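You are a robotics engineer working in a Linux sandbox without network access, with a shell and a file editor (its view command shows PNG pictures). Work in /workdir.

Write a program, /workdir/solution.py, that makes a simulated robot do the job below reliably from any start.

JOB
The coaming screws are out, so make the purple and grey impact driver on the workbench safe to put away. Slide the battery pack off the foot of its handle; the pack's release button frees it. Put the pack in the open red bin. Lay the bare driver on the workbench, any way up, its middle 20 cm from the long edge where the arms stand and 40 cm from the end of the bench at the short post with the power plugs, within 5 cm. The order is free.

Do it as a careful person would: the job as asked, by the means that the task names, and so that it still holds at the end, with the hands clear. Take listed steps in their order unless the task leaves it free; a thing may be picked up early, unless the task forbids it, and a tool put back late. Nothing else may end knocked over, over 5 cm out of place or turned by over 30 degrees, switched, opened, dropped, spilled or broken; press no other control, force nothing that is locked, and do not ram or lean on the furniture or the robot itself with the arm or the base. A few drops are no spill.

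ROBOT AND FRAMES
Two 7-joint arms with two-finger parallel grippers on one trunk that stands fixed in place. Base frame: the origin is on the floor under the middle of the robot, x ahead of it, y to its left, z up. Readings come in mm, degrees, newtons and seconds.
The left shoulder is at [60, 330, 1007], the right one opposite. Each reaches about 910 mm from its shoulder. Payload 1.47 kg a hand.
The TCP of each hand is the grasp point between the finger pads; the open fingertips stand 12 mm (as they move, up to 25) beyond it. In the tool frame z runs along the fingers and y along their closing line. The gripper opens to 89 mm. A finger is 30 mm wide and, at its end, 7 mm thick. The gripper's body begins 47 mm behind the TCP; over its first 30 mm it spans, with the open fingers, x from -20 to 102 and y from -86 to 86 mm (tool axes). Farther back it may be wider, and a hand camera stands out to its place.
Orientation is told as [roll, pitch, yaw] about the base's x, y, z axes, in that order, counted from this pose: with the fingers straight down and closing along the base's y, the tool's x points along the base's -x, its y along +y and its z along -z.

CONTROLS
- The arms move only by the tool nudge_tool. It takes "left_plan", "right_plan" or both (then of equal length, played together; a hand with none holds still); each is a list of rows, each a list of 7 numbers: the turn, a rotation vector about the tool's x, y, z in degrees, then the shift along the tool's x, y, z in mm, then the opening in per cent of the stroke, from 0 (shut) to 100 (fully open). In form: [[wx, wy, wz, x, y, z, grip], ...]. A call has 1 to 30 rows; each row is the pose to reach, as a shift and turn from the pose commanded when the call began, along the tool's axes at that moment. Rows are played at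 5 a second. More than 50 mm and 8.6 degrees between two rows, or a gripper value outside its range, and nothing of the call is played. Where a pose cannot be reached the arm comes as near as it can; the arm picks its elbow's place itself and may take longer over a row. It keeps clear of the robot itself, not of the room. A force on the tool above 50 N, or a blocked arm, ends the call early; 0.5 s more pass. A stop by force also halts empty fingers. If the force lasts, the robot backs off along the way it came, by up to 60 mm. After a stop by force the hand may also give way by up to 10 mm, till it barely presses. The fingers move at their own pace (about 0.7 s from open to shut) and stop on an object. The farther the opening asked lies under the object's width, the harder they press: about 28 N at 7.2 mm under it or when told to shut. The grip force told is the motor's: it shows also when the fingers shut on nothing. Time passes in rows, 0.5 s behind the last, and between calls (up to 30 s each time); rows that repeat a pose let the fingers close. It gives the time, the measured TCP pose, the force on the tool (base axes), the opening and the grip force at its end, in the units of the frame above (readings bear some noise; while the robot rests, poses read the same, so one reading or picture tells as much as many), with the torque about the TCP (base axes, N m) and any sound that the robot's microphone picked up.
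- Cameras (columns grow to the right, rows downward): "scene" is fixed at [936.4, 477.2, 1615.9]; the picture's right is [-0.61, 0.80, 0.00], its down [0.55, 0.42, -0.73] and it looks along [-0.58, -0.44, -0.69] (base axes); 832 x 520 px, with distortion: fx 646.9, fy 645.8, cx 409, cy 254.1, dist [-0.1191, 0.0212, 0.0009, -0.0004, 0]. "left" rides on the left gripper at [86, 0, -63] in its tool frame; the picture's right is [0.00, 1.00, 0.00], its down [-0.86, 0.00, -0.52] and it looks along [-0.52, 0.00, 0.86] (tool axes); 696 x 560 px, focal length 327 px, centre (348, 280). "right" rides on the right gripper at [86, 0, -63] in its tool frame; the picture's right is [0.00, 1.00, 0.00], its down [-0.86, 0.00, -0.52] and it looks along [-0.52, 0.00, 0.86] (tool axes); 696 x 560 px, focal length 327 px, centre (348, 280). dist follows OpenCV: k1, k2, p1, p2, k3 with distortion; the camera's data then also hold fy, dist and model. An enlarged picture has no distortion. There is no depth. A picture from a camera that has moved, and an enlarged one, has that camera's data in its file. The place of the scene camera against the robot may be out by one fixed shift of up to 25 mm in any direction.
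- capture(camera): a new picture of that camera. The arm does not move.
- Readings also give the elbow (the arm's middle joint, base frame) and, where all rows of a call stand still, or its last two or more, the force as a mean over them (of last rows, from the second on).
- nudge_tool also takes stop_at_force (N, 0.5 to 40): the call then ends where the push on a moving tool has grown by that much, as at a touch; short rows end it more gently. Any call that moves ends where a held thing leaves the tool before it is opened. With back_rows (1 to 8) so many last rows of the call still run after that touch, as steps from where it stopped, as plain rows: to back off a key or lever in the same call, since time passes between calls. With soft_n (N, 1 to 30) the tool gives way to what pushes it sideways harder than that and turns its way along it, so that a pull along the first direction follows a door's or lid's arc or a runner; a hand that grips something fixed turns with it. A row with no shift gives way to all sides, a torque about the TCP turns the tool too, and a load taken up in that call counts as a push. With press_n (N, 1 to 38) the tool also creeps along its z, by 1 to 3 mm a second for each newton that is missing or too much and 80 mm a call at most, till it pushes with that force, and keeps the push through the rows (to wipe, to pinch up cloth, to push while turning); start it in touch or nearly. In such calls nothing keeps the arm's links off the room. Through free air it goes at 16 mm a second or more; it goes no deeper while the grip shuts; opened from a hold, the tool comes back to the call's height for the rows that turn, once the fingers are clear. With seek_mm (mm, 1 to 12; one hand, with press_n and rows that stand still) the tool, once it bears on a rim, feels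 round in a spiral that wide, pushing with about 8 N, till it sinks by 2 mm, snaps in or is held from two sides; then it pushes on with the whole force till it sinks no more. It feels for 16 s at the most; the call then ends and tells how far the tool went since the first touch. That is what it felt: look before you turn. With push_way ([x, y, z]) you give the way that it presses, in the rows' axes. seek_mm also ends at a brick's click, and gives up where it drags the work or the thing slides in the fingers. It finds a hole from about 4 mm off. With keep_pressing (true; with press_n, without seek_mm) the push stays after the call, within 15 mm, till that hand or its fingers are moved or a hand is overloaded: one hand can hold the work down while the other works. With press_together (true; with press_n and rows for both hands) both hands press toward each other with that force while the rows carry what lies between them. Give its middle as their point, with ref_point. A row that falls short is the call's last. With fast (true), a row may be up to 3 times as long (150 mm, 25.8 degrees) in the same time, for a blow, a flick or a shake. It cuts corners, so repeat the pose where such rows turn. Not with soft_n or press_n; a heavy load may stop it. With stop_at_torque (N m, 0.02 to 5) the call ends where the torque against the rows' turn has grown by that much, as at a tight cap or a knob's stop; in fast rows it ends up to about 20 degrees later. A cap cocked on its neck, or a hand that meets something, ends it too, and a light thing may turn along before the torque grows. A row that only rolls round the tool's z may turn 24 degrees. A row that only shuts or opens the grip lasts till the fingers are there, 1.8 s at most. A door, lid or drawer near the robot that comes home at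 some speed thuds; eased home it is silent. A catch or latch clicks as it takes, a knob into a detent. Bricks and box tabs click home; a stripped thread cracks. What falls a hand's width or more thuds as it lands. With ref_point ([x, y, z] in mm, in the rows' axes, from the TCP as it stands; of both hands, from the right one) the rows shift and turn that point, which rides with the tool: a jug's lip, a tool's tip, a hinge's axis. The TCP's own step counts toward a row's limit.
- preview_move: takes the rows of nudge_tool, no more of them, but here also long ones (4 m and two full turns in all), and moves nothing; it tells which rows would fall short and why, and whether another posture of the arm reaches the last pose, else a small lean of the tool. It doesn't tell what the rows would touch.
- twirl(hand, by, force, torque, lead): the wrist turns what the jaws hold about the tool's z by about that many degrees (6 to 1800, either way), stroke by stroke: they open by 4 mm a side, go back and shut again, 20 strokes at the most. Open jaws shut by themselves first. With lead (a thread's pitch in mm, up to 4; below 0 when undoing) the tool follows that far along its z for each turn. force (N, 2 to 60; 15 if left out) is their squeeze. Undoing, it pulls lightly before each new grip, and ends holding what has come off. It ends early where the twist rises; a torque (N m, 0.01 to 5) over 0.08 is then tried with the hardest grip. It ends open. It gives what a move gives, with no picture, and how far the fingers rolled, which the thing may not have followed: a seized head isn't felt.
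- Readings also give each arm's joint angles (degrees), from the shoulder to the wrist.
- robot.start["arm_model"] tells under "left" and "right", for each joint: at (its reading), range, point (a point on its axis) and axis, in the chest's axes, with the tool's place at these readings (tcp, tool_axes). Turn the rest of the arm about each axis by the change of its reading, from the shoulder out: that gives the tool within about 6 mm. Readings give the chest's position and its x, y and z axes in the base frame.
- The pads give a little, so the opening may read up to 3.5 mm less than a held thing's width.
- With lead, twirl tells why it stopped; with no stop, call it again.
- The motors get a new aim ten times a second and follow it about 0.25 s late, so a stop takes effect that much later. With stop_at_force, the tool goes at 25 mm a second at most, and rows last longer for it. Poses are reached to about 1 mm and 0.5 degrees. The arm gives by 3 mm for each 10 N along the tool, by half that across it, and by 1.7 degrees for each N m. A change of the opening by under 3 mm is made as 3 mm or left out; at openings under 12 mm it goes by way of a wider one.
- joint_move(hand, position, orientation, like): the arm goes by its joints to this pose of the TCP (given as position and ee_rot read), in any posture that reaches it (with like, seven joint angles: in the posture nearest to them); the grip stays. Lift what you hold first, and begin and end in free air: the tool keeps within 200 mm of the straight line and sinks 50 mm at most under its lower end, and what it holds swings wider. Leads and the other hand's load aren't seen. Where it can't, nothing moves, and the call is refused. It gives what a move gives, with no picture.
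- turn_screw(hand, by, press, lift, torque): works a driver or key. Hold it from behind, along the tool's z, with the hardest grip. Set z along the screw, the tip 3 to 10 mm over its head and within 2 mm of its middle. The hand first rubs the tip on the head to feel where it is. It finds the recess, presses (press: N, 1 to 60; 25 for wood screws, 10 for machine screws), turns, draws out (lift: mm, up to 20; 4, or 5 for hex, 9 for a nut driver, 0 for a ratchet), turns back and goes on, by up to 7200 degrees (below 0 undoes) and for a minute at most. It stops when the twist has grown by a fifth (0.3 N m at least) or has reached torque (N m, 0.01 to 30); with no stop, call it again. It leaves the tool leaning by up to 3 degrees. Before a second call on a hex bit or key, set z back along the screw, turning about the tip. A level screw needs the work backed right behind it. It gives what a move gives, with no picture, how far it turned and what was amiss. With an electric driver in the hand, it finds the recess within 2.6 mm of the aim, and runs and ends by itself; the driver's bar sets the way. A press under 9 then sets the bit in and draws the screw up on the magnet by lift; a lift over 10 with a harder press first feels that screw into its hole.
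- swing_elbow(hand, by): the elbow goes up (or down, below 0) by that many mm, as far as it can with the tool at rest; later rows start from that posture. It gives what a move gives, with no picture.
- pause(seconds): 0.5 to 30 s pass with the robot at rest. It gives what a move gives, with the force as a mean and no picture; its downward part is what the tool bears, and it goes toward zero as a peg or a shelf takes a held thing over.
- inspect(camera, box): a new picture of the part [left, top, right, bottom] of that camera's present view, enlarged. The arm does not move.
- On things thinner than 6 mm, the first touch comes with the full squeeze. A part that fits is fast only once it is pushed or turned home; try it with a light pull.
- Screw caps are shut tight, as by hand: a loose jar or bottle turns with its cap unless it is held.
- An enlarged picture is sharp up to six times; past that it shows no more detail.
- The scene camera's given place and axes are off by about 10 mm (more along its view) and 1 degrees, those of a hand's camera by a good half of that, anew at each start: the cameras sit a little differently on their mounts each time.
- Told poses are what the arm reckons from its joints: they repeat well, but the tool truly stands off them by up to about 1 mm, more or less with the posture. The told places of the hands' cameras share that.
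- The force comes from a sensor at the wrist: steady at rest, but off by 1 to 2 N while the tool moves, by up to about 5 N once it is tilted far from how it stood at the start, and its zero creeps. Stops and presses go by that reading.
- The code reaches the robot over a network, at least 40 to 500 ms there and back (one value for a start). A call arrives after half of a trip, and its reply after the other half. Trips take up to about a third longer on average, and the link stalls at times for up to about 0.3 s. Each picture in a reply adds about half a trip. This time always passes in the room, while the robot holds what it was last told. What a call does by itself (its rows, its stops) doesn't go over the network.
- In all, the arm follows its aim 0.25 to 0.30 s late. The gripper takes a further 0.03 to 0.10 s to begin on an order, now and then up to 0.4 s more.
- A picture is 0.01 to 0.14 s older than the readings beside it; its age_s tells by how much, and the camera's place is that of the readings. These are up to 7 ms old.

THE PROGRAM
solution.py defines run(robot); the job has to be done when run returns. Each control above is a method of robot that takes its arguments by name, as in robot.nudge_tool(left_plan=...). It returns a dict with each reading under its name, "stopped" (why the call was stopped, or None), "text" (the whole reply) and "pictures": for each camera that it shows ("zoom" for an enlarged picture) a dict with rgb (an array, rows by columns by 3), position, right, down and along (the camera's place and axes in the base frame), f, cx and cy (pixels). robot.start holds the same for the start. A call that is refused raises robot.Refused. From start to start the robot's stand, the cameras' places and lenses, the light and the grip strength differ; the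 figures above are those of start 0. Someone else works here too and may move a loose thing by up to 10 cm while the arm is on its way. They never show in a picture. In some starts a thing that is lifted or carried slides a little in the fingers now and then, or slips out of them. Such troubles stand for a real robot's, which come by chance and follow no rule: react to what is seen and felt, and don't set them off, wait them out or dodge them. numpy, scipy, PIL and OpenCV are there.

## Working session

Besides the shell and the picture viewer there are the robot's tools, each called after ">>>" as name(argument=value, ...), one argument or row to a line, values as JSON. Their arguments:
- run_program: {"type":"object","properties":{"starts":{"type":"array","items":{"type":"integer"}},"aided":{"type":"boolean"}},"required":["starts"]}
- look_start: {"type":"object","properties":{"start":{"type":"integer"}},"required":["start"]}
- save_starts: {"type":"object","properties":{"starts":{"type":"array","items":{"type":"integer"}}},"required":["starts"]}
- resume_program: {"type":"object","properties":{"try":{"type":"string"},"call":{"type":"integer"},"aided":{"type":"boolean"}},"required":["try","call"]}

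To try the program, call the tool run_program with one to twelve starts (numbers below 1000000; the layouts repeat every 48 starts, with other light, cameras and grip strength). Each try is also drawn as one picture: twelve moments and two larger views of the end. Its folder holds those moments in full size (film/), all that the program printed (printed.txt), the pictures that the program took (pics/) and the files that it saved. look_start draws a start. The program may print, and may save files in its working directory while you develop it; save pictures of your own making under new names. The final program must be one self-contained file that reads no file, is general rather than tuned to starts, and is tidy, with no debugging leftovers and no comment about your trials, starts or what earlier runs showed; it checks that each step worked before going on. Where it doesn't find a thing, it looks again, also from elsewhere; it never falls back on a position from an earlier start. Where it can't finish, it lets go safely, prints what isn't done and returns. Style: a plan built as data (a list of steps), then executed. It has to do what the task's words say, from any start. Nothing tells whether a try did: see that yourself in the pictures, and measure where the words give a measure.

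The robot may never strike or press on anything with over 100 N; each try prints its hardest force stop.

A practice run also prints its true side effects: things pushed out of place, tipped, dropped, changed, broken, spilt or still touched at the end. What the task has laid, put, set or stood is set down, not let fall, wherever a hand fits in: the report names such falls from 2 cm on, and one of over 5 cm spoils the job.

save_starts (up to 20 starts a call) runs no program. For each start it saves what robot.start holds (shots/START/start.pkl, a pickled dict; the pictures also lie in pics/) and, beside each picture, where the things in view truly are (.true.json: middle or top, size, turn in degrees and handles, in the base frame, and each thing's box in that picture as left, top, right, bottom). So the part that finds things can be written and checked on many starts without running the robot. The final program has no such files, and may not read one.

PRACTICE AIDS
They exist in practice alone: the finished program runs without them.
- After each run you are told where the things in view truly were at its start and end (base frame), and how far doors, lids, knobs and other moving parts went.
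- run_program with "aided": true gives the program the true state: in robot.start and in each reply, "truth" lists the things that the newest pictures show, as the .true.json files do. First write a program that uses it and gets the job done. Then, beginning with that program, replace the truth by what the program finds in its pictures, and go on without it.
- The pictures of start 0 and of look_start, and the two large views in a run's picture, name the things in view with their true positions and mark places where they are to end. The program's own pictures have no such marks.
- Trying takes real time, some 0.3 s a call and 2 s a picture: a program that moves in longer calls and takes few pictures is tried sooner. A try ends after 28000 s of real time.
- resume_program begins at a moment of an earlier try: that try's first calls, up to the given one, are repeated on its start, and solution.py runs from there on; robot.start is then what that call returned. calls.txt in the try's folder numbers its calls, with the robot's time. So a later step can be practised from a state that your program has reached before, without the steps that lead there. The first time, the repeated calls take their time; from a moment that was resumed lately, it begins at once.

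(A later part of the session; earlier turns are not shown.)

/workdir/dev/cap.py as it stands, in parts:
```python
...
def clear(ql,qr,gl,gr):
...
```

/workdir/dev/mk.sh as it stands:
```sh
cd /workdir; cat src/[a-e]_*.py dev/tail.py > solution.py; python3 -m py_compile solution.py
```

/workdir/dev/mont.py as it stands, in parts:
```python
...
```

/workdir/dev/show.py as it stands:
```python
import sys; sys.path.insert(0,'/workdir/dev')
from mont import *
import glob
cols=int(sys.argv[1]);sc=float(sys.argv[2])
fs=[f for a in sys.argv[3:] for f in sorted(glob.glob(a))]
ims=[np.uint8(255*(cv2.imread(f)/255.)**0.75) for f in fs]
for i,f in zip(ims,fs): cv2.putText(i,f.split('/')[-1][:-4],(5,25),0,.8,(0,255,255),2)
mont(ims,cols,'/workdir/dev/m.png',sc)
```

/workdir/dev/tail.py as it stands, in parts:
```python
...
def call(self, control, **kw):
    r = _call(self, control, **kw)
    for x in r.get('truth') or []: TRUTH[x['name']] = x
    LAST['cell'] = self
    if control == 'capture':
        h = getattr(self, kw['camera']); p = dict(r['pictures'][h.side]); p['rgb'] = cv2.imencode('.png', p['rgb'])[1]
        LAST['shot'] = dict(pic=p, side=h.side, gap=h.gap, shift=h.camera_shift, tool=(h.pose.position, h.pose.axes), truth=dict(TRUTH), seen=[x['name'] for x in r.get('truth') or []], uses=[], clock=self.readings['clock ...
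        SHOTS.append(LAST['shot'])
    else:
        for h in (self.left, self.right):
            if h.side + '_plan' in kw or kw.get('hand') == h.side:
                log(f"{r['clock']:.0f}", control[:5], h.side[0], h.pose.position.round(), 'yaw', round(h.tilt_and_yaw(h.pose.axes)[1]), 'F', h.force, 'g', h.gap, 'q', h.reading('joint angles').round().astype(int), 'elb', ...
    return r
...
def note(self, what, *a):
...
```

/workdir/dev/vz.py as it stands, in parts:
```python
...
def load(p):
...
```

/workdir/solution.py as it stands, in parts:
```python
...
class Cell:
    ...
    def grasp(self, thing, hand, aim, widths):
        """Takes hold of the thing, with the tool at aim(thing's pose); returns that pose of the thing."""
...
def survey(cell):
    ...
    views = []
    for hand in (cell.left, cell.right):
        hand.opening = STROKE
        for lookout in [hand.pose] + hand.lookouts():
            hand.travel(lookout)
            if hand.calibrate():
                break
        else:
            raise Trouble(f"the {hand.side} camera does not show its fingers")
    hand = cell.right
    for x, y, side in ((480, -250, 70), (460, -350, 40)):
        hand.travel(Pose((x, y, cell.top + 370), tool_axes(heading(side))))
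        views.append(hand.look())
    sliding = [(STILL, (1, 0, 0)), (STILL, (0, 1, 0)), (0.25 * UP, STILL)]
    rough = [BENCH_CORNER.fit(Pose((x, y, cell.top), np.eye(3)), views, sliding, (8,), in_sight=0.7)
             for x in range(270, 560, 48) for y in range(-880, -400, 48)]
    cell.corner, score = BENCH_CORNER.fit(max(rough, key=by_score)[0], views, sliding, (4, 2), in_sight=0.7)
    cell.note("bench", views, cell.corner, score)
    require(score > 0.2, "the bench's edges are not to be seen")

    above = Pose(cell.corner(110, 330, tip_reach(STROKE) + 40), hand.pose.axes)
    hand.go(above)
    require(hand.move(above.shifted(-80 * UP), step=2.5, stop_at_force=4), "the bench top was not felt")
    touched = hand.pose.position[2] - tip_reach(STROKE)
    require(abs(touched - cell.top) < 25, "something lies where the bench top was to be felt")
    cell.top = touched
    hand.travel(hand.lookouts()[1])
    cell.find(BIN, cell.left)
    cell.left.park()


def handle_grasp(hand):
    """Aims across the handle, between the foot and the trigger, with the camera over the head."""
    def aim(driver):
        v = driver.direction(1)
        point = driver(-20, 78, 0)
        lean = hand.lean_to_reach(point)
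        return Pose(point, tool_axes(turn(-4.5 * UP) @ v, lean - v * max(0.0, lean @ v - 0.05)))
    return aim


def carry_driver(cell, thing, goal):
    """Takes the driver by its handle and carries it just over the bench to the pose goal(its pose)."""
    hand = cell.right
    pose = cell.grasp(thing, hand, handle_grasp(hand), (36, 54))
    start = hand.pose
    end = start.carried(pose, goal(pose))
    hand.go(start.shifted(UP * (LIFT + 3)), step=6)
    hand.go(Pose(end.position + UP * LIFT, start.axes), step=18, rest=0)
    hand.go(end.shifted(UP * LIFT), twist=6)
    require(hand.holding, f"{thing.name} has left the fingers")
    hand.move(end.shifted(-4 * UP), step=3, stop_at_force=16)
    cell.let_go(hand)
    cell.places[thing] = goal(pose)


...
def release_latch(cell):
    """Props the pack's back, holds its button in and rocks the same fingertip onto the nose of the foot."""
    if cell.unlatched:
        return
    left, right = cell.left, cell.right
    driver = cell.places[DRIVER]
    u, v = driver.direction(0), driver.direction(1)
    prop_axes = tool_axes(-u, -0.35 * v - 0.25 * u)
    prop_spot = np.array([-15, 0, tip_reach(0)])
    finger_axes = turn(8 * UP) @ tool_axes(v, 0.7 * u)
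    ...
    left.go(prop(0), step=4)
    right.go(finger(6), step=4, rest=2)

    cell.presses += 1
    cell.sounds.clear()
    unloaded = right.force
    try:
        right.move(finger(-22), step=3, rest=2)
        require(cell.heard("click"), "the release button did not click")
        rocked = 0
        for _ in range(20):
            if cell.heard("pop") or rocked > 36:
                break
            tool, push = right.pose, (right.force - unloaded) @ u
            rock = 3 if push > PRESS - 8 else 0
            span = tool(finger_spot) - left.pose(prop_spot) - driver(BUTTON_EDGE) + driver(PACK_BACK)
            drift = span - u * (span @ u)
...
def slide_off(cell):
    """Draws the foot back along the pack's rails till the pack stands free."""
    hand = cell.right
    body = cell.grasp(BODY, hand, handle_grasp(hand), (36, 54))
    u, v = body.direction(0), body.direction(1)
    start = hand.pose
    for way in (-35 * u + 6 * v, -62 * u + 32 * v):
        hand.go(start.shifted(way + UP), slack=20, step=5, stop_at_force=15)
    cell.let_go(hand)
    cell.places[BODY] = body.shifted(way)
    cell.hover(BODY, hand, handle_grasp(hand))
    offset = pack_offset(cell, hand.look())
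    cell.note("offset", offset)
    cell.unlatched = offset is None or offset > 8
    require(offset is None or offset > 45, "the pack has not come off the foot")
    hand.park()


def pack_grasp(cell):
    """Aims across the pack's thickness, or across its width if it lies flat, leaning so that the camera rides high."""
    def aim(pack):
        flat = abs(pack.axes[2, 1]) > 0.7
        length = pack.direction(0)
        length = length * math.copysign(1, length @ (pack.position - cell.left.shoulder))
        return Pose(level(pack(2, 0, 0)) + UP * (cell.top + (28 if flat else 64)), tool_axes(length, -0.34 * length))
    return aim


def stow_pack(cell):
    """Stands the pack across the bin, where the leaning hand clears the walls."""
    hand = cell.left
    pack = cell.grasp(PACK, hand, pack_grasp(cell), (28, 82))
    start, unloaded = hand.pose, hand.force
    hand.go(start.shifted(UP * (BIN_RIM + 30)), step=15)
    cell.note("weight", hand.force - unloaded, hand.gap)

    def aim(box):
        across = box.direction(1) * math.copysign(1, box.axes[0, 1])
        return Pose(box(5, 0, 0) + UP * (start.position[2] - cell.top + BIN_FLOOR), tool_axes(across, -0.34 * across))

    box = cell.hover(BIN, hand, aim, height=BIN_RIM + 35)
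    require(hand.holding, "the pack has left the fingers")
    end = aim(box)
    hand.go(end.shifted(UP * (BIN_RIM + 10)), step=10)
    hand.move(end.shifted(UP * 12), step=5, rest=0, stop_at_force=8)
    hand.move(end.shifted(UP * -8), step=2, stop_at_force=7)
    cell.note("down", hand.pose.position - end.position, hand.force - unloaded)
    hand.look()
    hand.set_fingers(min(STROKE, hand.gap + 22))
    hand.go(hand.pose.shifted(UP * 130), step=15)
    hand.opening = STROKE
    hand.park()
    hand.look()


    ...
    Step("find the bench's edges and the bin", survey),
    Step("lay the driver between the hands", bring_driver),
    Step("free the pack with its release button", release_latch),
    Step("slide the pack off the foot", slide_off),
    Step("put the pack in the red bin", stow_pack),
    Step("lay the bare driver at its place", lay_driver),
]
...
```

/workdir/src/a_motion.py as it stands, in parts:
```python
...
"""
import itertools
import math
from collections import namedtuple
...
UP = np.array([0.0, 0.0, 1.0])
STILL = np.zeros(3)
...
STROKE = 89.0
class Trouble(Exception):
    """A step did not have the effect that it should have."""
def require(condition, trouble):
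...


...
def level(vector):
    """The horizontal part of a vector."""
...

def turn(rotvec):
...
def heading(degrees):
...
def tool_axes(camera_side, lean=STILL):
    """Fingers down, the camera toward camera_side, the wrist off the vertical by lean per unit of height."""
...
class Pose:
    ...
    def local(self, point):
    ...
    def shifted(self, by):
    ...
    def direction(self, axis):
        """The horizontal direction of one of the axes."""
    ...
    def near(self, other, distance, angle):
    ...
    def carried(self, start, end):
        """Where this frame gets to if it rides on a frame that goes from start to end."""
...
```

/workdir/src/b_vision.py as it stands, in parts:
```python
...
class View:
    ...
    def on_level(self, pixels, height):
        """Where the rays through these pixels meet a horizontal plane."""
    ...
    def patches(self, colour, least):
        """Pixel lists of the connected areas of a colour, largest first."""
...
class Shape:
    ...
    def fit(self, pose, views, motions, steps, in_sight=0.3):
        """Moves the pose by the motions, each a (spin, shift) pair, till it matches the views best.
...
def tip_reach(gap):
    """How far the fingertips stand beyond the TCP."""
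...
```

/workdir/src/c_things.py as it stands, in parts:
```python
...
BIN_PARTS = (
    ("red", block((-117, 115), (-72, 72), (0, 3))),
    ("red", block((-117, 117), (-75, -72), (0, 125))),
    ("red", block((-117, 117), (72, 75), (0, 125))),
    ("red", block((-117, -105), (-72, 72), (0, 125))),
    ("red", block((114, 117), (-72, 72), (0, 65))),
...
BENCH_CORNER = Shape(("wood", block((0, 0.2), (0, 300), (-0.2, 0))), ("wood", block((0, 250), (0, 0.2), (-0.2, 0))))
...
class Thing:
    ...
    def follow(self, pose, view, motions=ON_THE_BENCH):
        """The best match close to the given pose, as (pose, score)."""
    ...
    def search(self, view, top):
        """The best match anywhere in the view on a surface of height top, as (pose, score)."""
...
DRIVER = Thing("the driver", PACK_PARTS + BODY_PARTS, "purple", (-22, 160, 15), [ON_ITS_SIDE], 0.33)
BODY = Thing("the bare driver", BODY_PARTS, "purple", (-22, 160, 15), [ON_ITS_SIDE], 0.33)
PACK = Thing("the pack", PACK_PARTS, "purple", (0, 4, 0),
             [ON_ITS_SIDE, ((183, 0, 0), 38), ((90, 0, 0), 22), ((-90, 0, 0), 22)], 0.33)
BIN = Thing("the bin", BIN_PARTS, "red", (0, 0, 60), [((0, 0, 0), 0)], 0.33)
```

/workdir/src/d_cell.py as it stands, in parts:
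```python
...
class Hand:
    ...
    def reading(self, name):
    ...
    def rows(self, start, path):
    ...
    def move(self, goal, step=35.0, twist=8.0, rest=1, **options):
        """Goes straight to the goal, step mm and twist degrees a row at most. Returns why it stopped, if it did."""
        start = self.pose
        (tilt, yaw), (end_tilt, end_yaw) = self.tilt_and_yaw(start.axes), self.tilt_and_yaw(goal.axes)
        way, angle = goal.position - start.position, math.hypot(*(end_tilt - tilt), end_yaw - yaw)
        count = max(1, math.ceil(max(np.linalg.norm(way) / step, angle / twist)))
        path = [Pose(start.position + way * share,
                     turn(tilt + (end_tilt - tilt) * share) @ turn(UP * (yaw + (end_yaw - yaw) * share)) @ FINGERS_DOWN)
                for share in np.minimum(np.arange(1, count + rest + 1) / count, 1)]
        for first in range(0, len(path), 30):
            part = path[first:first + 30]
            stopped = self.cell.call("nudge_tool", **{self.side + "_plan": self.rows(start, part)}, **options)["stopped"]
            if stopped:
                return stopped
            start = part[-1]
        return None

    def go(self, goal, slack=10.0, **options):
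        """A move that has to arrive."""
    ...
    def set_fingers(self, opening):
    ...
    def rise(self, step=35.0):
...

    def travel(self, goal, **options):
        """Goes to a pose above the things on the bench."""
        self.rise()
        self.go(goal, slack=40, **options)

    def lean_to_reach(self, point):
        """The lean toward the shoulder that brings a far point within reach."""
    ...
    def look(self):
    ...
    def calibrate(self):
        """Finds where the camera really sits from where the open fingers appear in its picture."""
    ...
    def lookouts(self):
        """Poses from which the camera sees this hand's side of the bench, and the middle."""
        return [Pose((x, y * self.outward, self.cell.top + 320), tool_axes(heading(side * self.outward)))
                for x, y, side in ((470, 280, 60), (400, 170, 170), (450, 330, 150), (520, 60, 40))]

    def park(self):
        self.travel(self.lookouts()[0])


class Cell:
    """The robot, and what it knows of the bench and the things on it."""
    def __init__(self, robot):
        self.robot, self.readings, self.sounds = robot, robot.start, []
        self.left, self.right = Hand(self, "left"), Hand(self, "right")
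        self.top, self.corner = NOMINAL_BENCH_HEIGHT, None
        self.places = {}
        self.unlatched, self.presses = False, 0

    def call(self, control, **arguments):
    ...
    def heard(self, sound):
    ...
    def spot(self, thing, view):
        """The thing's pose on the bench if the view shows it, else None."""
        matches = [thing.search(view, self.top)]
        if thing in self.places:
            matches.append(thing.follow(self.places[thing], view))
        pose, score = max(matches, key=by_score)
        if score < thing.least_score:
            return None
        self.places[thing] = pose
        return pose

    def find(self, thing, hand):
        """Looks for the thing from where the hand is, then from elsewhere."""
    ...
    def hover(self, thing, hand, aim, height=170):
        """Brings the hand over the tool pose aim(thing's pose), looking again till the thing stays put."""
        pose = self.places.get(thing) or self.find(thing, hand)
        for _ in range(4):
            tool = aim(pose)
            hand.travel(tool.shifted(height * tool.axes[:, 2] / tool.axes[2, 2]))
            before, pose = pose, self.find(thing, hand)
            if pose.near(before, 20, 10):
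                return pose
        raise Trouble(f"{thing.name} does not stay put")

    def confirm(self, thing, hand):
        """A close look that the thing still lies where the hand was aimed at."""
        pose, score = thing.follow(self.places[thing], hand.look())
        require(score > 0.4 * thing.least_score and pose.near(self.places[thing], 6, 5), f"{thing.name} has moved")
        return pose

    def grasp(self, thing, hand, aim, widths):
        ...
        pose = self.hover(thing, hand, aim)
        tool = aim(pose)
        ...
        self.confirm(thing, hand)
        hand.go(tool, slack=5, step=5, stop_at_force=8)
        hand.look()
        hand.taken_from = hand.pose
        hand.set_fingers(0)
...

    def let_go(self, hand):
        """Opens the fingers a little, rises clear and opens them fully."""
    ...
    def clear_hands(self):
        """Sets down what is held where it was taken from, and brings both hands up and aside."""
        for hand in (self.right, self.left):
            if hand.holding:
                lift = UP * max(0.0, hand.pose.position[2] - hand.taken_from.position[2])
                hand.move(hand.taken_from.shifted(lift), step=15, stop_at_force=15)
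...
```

View /workdir/runs/023_start3/film.png

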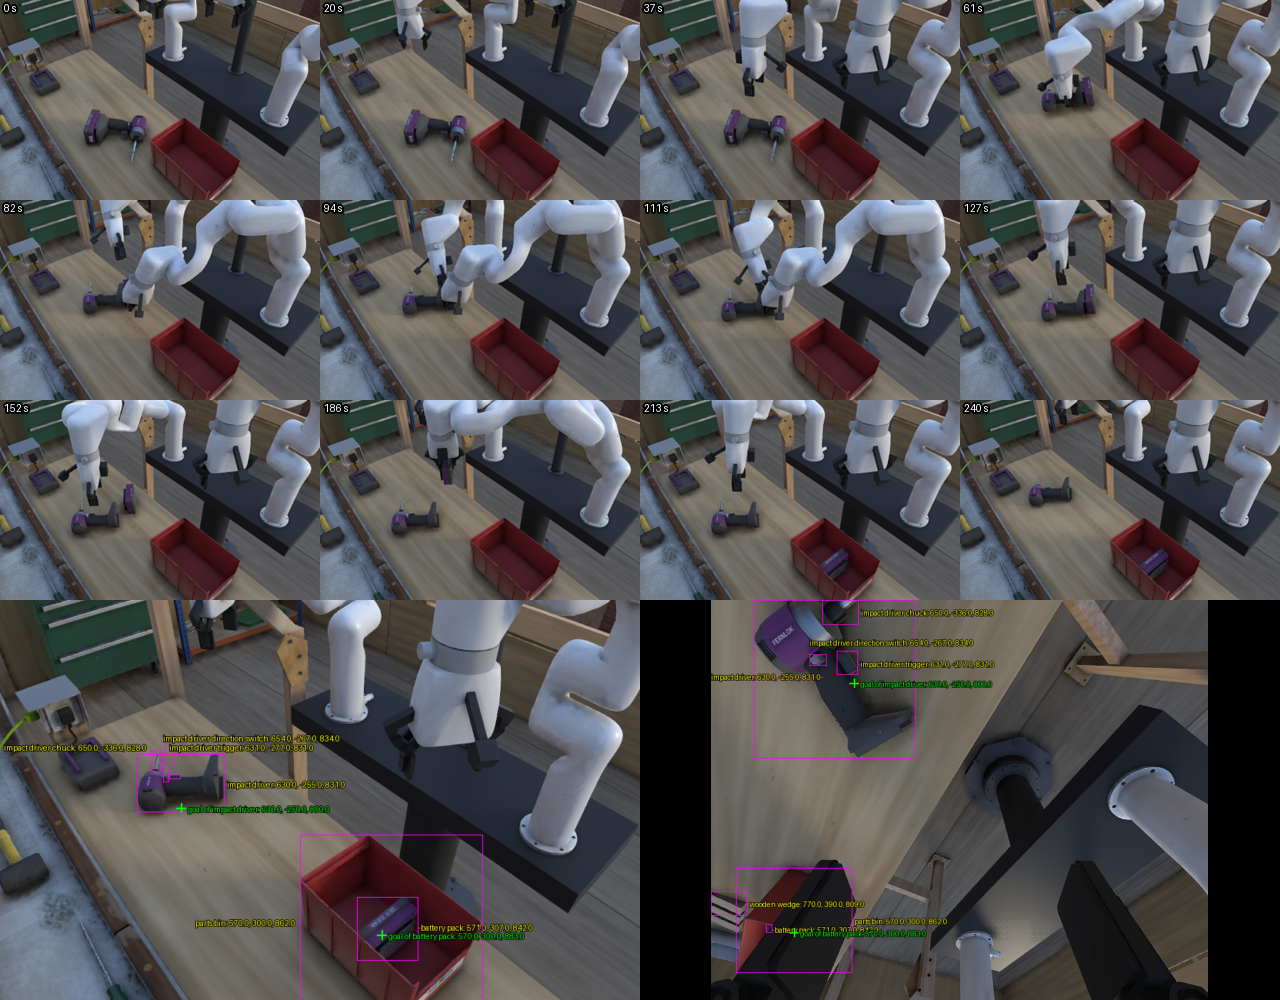

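```bash
cd /workdir && cp solution.py dev/sol_023.py
cat dev/kin.py | head -50; cat dev/cap.py | head -40
```

```text
import numpy as np,pickle,sys
from scipy.spatial.transform import Rotation
sys.path.insert(0,'/workdir/dev')
from base import *
d0=pickle.load(open('/workdir/shots/0/start.pkl','rb'))
M=d0['arm_model'];CH=np.array(d0['chest position'])
def fk(h,q,pts=False):
    m=M[h];R=np.eye(3);t=np.zeros(3);ax=[];pp=[]
    for i in range(7):
        a=unit(m['axis'][i]);p=np.array(m['point'][i])
        ax.append(R@a);pp.append(R@p+t+CH)
        Ri=rot(a,q[i]-m['at'][i])
        t=R@(p-Ri@p)+t;R=R@Ri
    P=R@np.array(m['tcp'])+t+CH;T=R@np.array(m['tool_axes']).T
    return (P,T,np.array(ax),np.array(pp)) if pts else (P,T)
def ik(h,p,R,q,it=100):
    q=np.array(q,float);rg=np.array(M[h]['range'])
    for _ in range(it):
        P,T,ax,pp=fk(h,q,True)
        e=np.r_[p-P,200*Rotation.from_matrix(R@T.T).as_rotvec()]
        if np.linalg.norm(e)<0.05:break
        J=np.r_[np.cross(ax,P-pp).T,200*ax.T]
        dq=np.degrees(J.T@np.linalg.solve(J@J.T+100*np.eye(6),e))
        dq*=min(1,10/np.abs(dq).max())
        q=np.clip(q+dq,rg[:,0]+2,rg[:,1]-2)
    return q,np.linalg.norm(e)
def follow(h,q,p,R,n=20):
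    p0,R0=fk(h,q);w=Rotation.from_matrix(R0.T@R).as_rotvec()
    for k in range(1,n+1):
        q,e=ik(h,p0+(p-p0)*k/n,R0@Rotation.from_rotvec(w*k/n).as_matrix(),q)
    return q,e
if __name__=='__main__':
    for h in ['left','right']:
        for yaw in range(-170,171,34):
            q,e=follow(h,M[h]['at'],np.array([650,20,950.]),rot(UP,yaw)@DOWN)
            print(h,yaw,q,round(e,1))
import sys; sys.path.insert(0,'/workdir/dev')
from kin import *
def segd(a,b,c,d):
    s=np.linspace(0,1,15)[:,None]; A=a+(b-a)*s;B=c+(d-c)*s
    return np.linalg.norm(A[:,None]-B[None],axis=2).min()
def caps(h,q,gap=45):
    P,T,ax,pp=fk(h,q,True); x,y,z=T.T
    w=51+0.4*gap
    return [('fore',pp[3],pp[4],50),('j56',pp[4],P-247*z,48),('wrist',P-247*z,P-150*z,45),('body',P-100*z+25*y,P-100*z-25*y,37),('kn',P-62*z+(w-15)*y,P-62*z-(w-15)*y,18),('cam',P-65*z+40*x,P-65*z+85*x,22)]
def clear(ql,qr,gl,gr):
    return min((round(segd(a[1],a[2],b[1],b[2])-a[3]-b[3]),a[0],b[0]) for a in caps('left',ql,gl) for b in caps('right',qr,gr))
def go(h,p,R,yaw):
    q=M[h]['at']
    for k in (0.33,0.66,1): q,e=follow(h,q,np.array([480,150 if h=='left' else -150,1050.]),rot(UP,yaw*k)@DOWN,6)
    q,e=follow(h,q,p,R,10); return q,e
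if __name__=='__main__':
  for ang in (-90,-110,-130):
   for P in ([500,-60,838.],[520,-100,838.]):
    P=np.array(P);u=rot(UP,ang)[:,0];v=np.cross(UP,u);print(ang,P)
    zl=unit(-UP+0.58*u+0.4*v);RL=frame(zl,-v)
    ql,e=go('left',P-66*u-6*v+5*UP-25*zl,RL,ang+90);print(' back',ql.round(),round(e))
    for th in (10,35):
        Q=rot(UP,th);t=np.radians(40);s,c=np.sin(t),np.cos(t)
        R=Q@frame(-UP*c-u*s,v);eL=(-12*s+44.5*c)*u+(-12*c-44.5*s)*UP
        qr,e=go('right',P+58*u+9.5*v-Q@(eL-7*v),R,ang-90+th);print(' rock',qr.round(),round(e),clear(ql,qr,0,89))
    qr,e=go('right',P-22*u+78*v,frame(-UP,v),ang-90);print(' handle',qr.round(),round(e),clear(ql,qr,0,65))
    for s in (50,100):
        q2,e=follow('left',ql,P+(s-66)*u-6*v+5*UP-25*zl,RL);print(' push',q2.round(),round(e),clear(q2,qr,0,45))
```

```bash
cd /workdir && python - <<'E'
import pickle,numpy as np
d=pickle.load(open('shots/0/start.pkl','rb'))
print(d['arm_model']['right']['range'])
E
ls runs/023_start3/pics/*.png | wc -l; ls runs/023_start3/pics/*.png | tail -26 | xargs -n1 basename | tr '\n' ' '
python dev/show.py 4 0.6 runs/023_start3/pics/04[0-9]_*.png runs/023_start3/pics/06[6-9]_*.png runs/023_start3/pics/07[0-1]_*.png runs/023_start3/pics/08[6-9]_*.png runs/023_start3/pics/09[0-9]_*.png runs/023_start3/pics/10[0-9]_*.png
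```

```text
[[-175.0, 175.0], [-116.0, 118.0], [-175.0, 175.0], [-3.0, 181.0], [-175.0, 175.0], [-95.0, 178.0], [-175.0, 175.0]]
36
025_right.png 028_right.png 030_right.png 043_right.png 052_right.png 075_right.png 078_right.png 079_right.png 081_right.png 084_right.png 086_right.png 097_right.png 098_right.png 102_left.png 104_left.png 106_left.png 108_left.png 111_left.png 113_left.png 118_left.png 123_left.png 127_left.png 130_right.png 132_right.png 134_right.png 145_right.png 
```

View /workdir/dev/m.png

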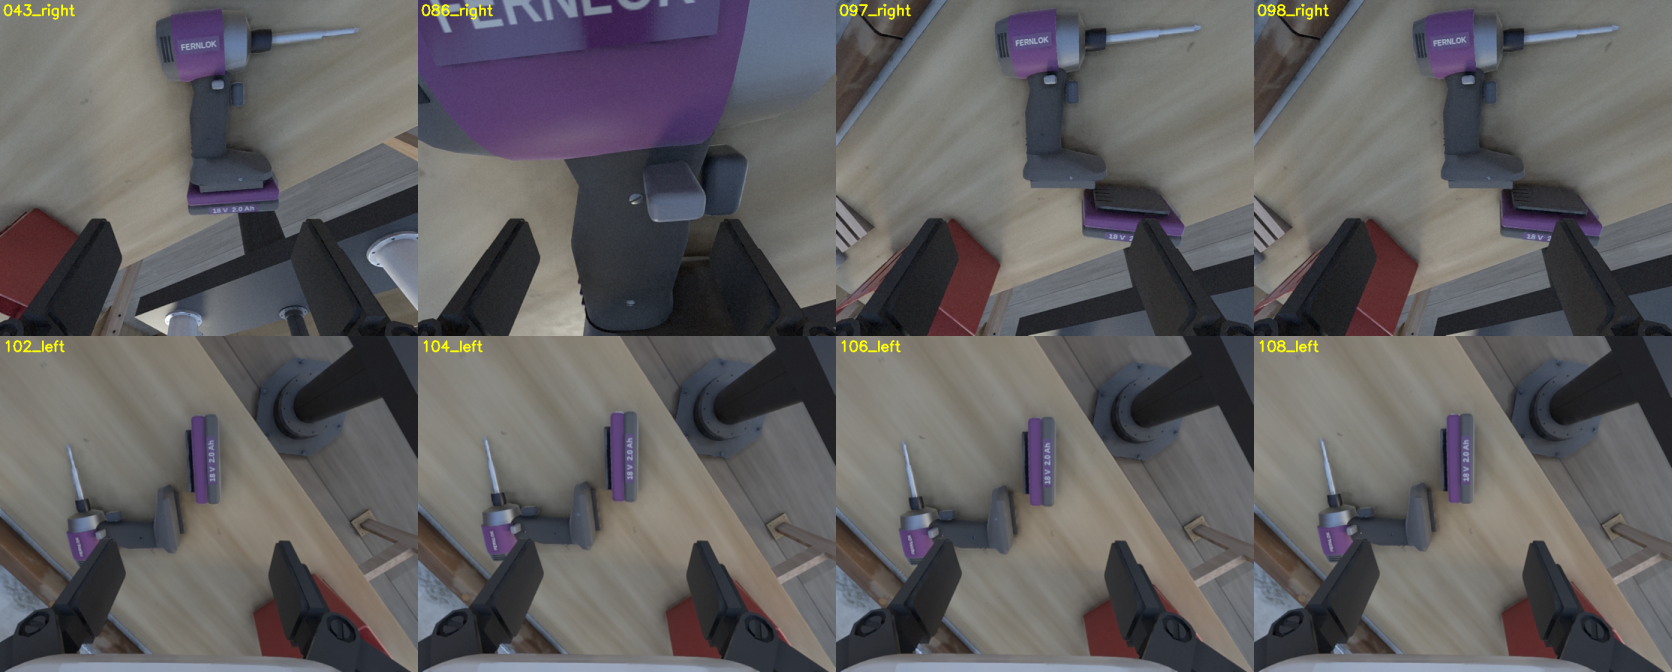

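```bash
cd /workdir && python - <<'E'
p='src/a_motion.py'; s=open(p).read()
s=s.replace("import itertools\n","import contextlib\nimport itertools\n")
open(p,'w').write(s)
p='src/d_cell.py'; s=open(p).read()
s=s.replace('''    def travel(self, goal, **options):
        """Goes to a pose above the things on the bench."""
        self.rise()
        self.go(goal, slack=40, **options)
''','''    def raise_elbow(self):
        """Keeps the arm upright, clear of the timbers beside the robot and of its joints' limits."""
        if abs(self.reading("joint angles")[2]) > 20:
            self.cell.call("swing_elbow", hand=self.side, by=250)

    def travel(self, goal):
        """Goes to a pose above the things on the bench."""
        if not self.pose.near(goal, 5, 2):
            self.rise()
            self.raise_elbow()
            self.go(goal, slack=40)
            self.raise_elbow()
''')
s=s.replace("((470, 280, 60), (400, 170, 170), (450, 330, 150), (520, 60, 40))","((540, 360, 50), (380, 150, 180), (420, 380, 180), (520, 60, 40))")
s=s.replace('''    def park(self):
        self.travel(self.lookouts()[0])
''','''    def park(self):
        self.rise()
        self.opening = STROKE
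        self.travel(self.lookouts()[0])
''')
s=s.replace("self.unlatched, self.presses = False, 0","self.presses, self.unlatched, self.separated = 0, False, False")
s=s.replace('''        matches = [thing.search(view, self.top)]
        if thing in self.places:
            matches.append(thing.follow(self.places[thing], view))
        pose, score = max(matches, key=by_score)
''','''        pose, score = thing.search(view, self.top)
        if thing in self.places:
            known = thing.follow(self.places[thing], view)
            if known[1] > 0.85 * score:
                pose, score = known
''')
s=s.replace('''            before, pose = pose, self.find(thing, hand)
            if pose.near(before, 20, 10):
''','''            pose = self.find(thing, hand)
            if aim(pose).near(tool, 25, 12):
''')
s=s.replace("score > 0.4 * thing.least_score","score > 0.8 * thing.least_score")
s=s.replace('''        hand.go(tool, slack=5, step=5, stop_at_force=8)
        hand.look()
''','''        hand.go(tool, slack=5, step=5, stop_at_force=8)
''')
s=s.replace('''        for hand in (self.right, self.left):
            hand.opening = STROKE
            hand.park()''','''        for hand in (self.right, self.left):
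            hand.park()''')
open(p,'w').write(s)
E
cat > src/e_steps.py <<'E'


# ---------------------------------------------------------------- the steps

FROM_LONG_EDGE, FROM_PLUG_END = 200.0, 400.0
DRIVER_MIDDLE = (-4.6, 101.8, 0)
WORK_HEADING = -120.0
LIFT = 12.0
BUTTON_EDGE = (61.5, 9.5, 0)
PACK_BACK = (-57, 3, 2)
PRESS = 41.0
BIN_FLOOR, BIN_RIM = 3.0, 125.0


def survey(cell):
    """Calibrates the hand cameras, finds the bench's corner at the plug end and feels the height of its top."""
    for hand in (cell.left, cell.right):
        for lookout in [hand.pose] + hand.lookouts():
            hand.travel(lookout)
            if hand.calibrate():
                break
        else:
            raise Trouble(f"the {hand.side} camera does not show its fingers")
    hand, views = cell.right, []
    for x, y, side in ((480, -250, 70), (460, -350, 40)):
        hand.travel(Pose((x, y, cell.top + 370), tool_axes(heading(side))))
        views.append(hand.look())
    sliding = [(STILL, (1, 0, 0)), (STILL, (0, 1, 0)), (0.25 * UP, STILL)]
    rough = [BENCH_CORNER.fit(Pose((x, y, cell.top), np.eye(3)), views, sliding, (8,), in_sight=0.7)
             for x in range(270, 560, 48) for y in range(-880, -400, 48)]
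    corner, score = BENCH_CORNER.fit(max(rough, key=by_score)[0], views, sliding, (4, 2), in_sight=0.7)
    cell.note("bench", views, corner, score)
    require(score > 0.2, "the bench's edges are not to be seen")

    above = Pose(corner(110, 330, tip_reach(STROKE) + 40), hand.pose.axes)
    hand.go(above)
    require(hand.move(above.shifted(-80 * UP), step=2.5, stop_at_force=4), "the bench top was not felt")
    touched = hand.pose.position[2] - tip_reach(STROKE)
    require(abs(touched - cell.top) < 25, "something lies where the bench top was to be felt")
    cell.top, cell.corner = touched, corner
    hand.travel(hand.lookouts()[1])


def bench_known(cell):
    return cell.corner is not None


def handle_grasp(hand):
    """Aims across the handle, between the foot and the trigger, with the camera over the head."""
    def aim(driver):
        v = driver.direction(1)
        point = driver(-20, 77, 0)
        lean = hand.lean_to_reach(point)
        return Pose(point, tool_axes(turn(-4.5 * UP) @ v, lean - v * max(0.0, lean @ v - 0.05)))
    return aim


def look_at_driver(cell, thing):
    return cell.hover(thing, cell.right, handle_grasp(cell.right))


def carry_driver(cell, thing, goal):
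    """Takes the driver by its handle and carries it just over the bench to the pose goal(its pose)."""
    hand = cell.right
    pose = cell.grasp(thing, hand, handle_grasp(hand), (36, 54))
    start = hand.pose
    end = start.carried(pose, goal(pose))
    hand.go(start.shifted(UP * (LIFT + 3)), step=6)
    hand.go(Pose(end.position + UP * LIFT, start.axes), step=18, rest=0)
    hand.go(end.shifted(UP * LIFT), twist=6)
    require(hand.holding, f"{thing.name} has left the fingers")
    hand.move(end.shifted(-4 * UP), step=3, stop_at_force=16)
    cell.let_go(hand)
    cell.places[thing] = goal(pose)


def work_place(cell):
    """Where the left hand can get at the pack's back, clear of the bin, and the right hand at its button."""
    bin_side = min(cell.places[BIN](corners)[:, 1].min() for _, corners in BIN_PARTS)
    y = min(-125.0, bin_side - 265)
    x = max(485.0, cell.corner(90, y - cell.corner.position[1], 0)[0])
    axes, height = DRIVER.rests[0]
    return Pose((x, y, cell.top + height), turn(UP * WORK_HEADING) @ axes)


def bring_driver(cell):
    carry_driver(cell, DRIVER, lambda _: work_place(cell))


def driver_at_work_place(cell):
    if cell.unlatched:
        return True
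    cell.left.park()
    cell.find(BIN, cell.left)
    return look_at_driver(cell, DRIVER).near(work_place(cell), 25, 10)


def release_latch(cell):
    """Props the pack's back, holds its button in and rocks the same fingertip onto the nose of the foot."""
    left, right = cell.left, cell.right
    driver = cell.places[DRIVER]
    u, v = driver.direction(0), driver.direction(1)
    prop_axes = tool_axes(-u, -0.35 * v - 0.25 * u)
    prop_spot = np.array([-15, 0, tip_reach(0)])
    finger_axes = turn(8 * UP) @ tool_axes(v, 0.7 * u)
    overlap = (8, 11, 5)[cell.presses % 3]
    finger_spot = np.array([overlap - 15, math.copysign(STROKE / 2, finger_axes[:, 1] @ u), tip_reach(STROKE)])

    def prop(back):
        return Pose(driver(PACK_BACK) - back * u - prop_axes @ prop_spot, prop_axes)

    def finger(ahead):
        return Pose(driver(BUTTON_EDGE) + ahead * u - finger_axes @ finger_spot, finger_axes)

    right.go(finger(40).shifted(110 * UP))
    right.raise_elbow()
    left.opening = 0
    left.travel(prop(18).shifted(140 * UP))
    for hand, ready in ((left, prop(18)), (right, finger(18))):
        hand.go(ready.shifted(55 * UP), rest=0)
        hand.go(ready, slack=5, step=5, rest=2, stop_at_force=8)
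    driver = cell.confirm(DRIVER, right)
    left.go(prop(0), step=4)
    right.go(finger(6), step=4, rest=2)

    cell.presses += 1
    cell.sounds.clear()
    unloaded, rocked = right.force, 0
    try:
        right.move(finger(-22), step=3, rest=2)
        for _ in range(20):
            if cell.heard("pop") or rocked > 36:
                break
            tool, push = right.pose, (right.force - unloaded) @ u
            span = tool(finger_spot) - left.pose(prop_spot) - driver(BUTTON_EDGE) + driver(PACK_BACK)
            require(span @ u > -25, "the pack is not between the fingertips")
            require(cell.heard("click") or push < 25, "the release button did not click")
            rock = 3 if push > PRESS - 8 else 0
            drift = span - u * (span @ u)
            spot = tool(finger_spot) - 0.6 * drift - u * np.clip(1.4 * (PRESS - push), -15, 18)
            axes = turn(rock * UP) @ tool.axes
            stopped = right.move(Pose(spot - axes @ finger_spot, axes), step=3, twist=1, rest=2)
            require(cell.heard("pop") or not stopped, f"the press was stopped: {stopped}")
            rocked += rock
            cell.note("rock", rocked, right.force - unloaded, drift, span @ u)
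    finally:
        push = max(0.0, (right.force - unloaded) @ u)
        shares = np.arange(1, 13) / 12
        cell.call("nudge_tool", **{
            hand.side + "_plan": hand.rows(hand.pose, [hand.pose.shifted(way * share) for share in shares])
            for hand, way in ((left, -u * (push + 12)), (right, u * (0.7 * push + 30)))})
        cell.unlatched = cell.heard("pop")
        cell.places[BODY] = driver
    right.rise()
    left.park()


def pack_offset(cell):
    """How far the pack is from its seat on the foot."""
    body = look_at_driver(cell, BODY)
    pack, score = PACK.follow(body, cell.right.look())
    cell.places[PACK] = pack if score > PACK.least_score else cell.find(PACK, cell.right)
    cell.note("offset", np.linalg.norm(cell.places[PACK].position - body.position))
    return np.linalg.norm(cell.places[PACK].position - body.position)


def pack_unlatched(cell):
    cell.unlatched = cell.unlatched or (cell.presses > 0 and pack_offset(cell) > 10)
    return cell.unlatched


def slide_off(cell):
    """Draws the foot back along the pack's rails till the pack stands free."""
    hand = cell.right
    body = cell.grasp(BODY, hand, handle_grasp(hand), (36, 54))
    u, v = body.direction(0), body.direction(1)
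    start = hand.pose
    for way in (-35 * u + 6 * v, -62 * u + 32 * v):
        hand.go(start.shifted(way + UP), slack=20, step=5, stop_at_force=15)
    cell.let_go(hand)
    cell.places[BODY] = body.shifted(way)
    cell.unlatched = pack_offset(cell) > 8


def pack_off_foot(cell):
    cell.separated = cell.separated or pack_offset(cell) > 60
    return cell.separated


def pack_grasp(cell):
    """Aims across the pack's thickness, or across its width if it lies flat, leaning so that the camera rides high."""
    def aim(pack):
        flat = abs(pack.axes[2, 1]) > 0.7
        length = pack.direction(0)
        length = length * math.copysign(1, length @ (pack.position - cell.left.shoulder))
        return Pose(level(pack.position) + UP * (cell.top + (30 if flat else 64)), tool_axes(length, -0.34 * length))
    return aim


def bin_entry(height):
    """Aims at the bin's middle, with the fingers closing along its length and the camera clear of its rim."""
    def aim(box):
        across = box.direction(1) * math.copysign(1, box.axes[0, 1])
        return Pose(box(5, 0, BIN_FLOOR + height), tool_axes(across, -0.34 * across))
    return aim


def stow_pack(cell):
    """Stands the pack across the bin, where the leaning hand clears the walls."""
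    hand = cell.left
    cell.right.park()
    cell.grasp(PACK, hand, pack_grasp(cell), (28, 82))
    del cell.places[PACK]
    aim = bin_entry(hand.pose.position[2] - cell.top)
    hand.go(hand.pose.shifted(UP * (BIN_RIM + 35)), step=15, rest=2)
    cell.note("weight", hand.force, hand.gap)
    end = aim(cell.hover(BIN, hand, aim, height=BIN_RIM + 35))
    require(hand.holding, "the pack has left the fingers")
    hand.go(end.shifted(UP * (BIN_RIM + 30)), step=15)
    if not hand.move(end.shifted(UP * 14), step=5, rest=0, stop_at_force=8):
        hand.move(end.shifted(UP * -8), step=2, stop_at_force=6)
    cell.note("down", hand.pose.position - end.position, hand.force)
    require(hand.pose.position[2] < end.position[2] + 35, "the pack does not go down into the bin")
    hand.set_fingers(min(STROKE, hand.gap + 22))
    hand.go(hand.pose.shifted(UP * 130), step=15)
    hand.opening = STROKE


def pack_in_bin(cell):
    """Looks down into the bin for the pack's purple band."""
    box = cell.hover(BIN, cell.left, bin_entry(64), height=190)
    view = cell.left.look()
    places = [box.local(view.on_level(patch, cell.top + 45).mean(0)) for patch in view.patches("purple", 200)]
    cell.note("purple", [(len(p), q.round()) for p, q in zip(view.patches("purple", 200), places)])
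    return any(abs(along) < 110 and abs(across) < 70 for along, across, _ in places)


def way_to_place(cell, body):
    return level(cell.corner(FROM_LONG_EDGE, FROM_PLUG_END, 0) - body(DRIVER_MIDDLE))


def lay_driver(cell):
    carry_driver(cell, BODY, lambda body: body.shifted(way_to_place(cell, body)))


def driver_at_place(cell):
    return np.linalg.norm(way_to_place(cell, look_at_driver(cell, BODY))) < 18


def hands_clear(cell):
    return all(hand.pose.near(hand.lookouts()[0], 40, 40) for hand in (cell.left, cell.right))


# ---------------------------------------------------------------- the plan

Step = namedtuple("Step", "task action is_done")

PLAN = [
    Step("find the bench's edges and height", survey, bench_known),
    Step("lay the driver between the hands", bring_driver, driver_at_work_place),
    Step("free the pack with its release button", release_latch, pack_unlatched),
    Step("slide the pack off the foot", slide_off, pack_off_foot),
    Step("put the pack in the red bin", stow_pack, pack_in_bin),
    Step("lay the bare driver at its place", lay_driver, driver_at_place),
    Step("take the hands clear", Cell.clear_hands, hands_clear),
]
ROUNDS = 8


def run(robot):
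    """Works through the plan; after a setback, clears the hands and goes over it again."""
    cell = Cell(robot)
    for _ in range(ROUNDS):
        pending = list(PLAN)
        try:
            for step in PLAN:
                if not step.is_done(cell):
                    step.action(cell)
                    require(step.is_done(cell), "the check afterwards failed")
                pending.remove(step)
            print("Done: the pack is in the bin and the bare driver lies at its place.")
            return
        except (Trouble, robot.Refused) as trouble:
            print(f"Setback in the step '{pending[0].task}': {trouble}.")
        with contextlib.suppress(Trouble, robot.Refused):
            cell.clear_hands()
    print("Not done: " + "; ".join(step.task for step in pending) + ".")
E
sed -i "s/if h.side + '_plan' in kw or kw.get('hand') == h.side:/if h.side + '_plan' in kw or kw.get('hand') == h.side:/" dev/tail.py; sh dev/mk.sh
```

```text
(no output)
```

>>> run_program(
  starts=[1],
  aided=true,
)

```text
start 1: the program ran to its end; ended at 271 s after 132 calls; force stops 1, the hardest at 50 N; side effects: none; picture: runs/024_start1/film.png
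truly, at the start (base frame, mm): impact driver middle [546.0, 17.0, 832.0], turned 44.0 degrees; battery pack middle [620.0, -53.0, 838.0], turned 44.0 degrees; parts bin middle [470.0, 300.0, 862.0], turned -180.0 degrees; staging bench top top [546.0, 30.0, 800.0], turned 90.0 degrees; impact driver direction switch middle [525.0, 35.0, 835.0], slid to -4.0 (shut -4.0, open 4.0)
truly, at the end (base frame, mm): impact driver middle [529.0, -243.0, 831.0], turned -120.0 degrees; battery pack middle [470.0, 298.0, 842.0], turned 0.0 degrees; parts bin middle [470.0, 300.0, 862.0], turned -180.0 degrees; staging bench top top [546.0, 30.0, 800.0], turned 90.0 degrees; impact driver chuck middle [552.0, -323.0, 828.0], turned to -0.0 degrees (shut 0.0, open 360.0); impact driver trigger middle [532.0, -265.0, 831.0], slid to -0.0 (shut 0.0, open 8.0); impact driver direction switch middle [554.0, -254.0, 834.0], slid to -3.9 (shut -4.0, open 4.0); wooden wedge middle [670.0, 390.0, 809.0], turned -180.0 degrees; wooden wedge middle [670.0, 436.0, 809.0], turned -180.0 degrees; battery charger middle [660.0, -485.0, 824.0], turned 90.0 degrees; wooden wedge middle [670.0, 482.0, 809.0], turned -180.0 degrees; aft toe rail middle [788.0, 343.0, 819.0], turned 90.0 degrees; forward toe rail middle [788.0, -302.0, 819.0], turned 90.0 degrees; old bronze screw middle [644.0, 580.0, 809.0], turned 102.0 degrees; screw tray middle [660.0, 590.0, 816.0], turned -180.0 degrees; battery charger cord middle [659.0, -607.0, 811.0]
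truly, parts that move: impact driver direction switch slides from -4 (shut) to 4 (open) mm: -4 at the start, -4 to -3.9 on the way, -3.9 at the end; impact driver pack release button slides from 0 (shut) to 4 (open) mm: -0 at the start, -0 to -0 on the way, -0 at the end; impact driver trigger slides from 0 (shut) to 8 (open) mm: -0 at the start, -0 to -0 on the way, -0 at the end; impact driver chuck turns from 0 (shut) to 360 (open) degrees: -0 at the start, -0 to -0 on the way, -0 at the end
Setback in the step 'slide the pack off the foot': the bare driver has moved.
Done: the pack is in the bin and the bare driver lies at its place.
top 800.9 cams [  3.4  -1.  -12.9] [ 4.2 -0.3 -5.9] presses 1
```

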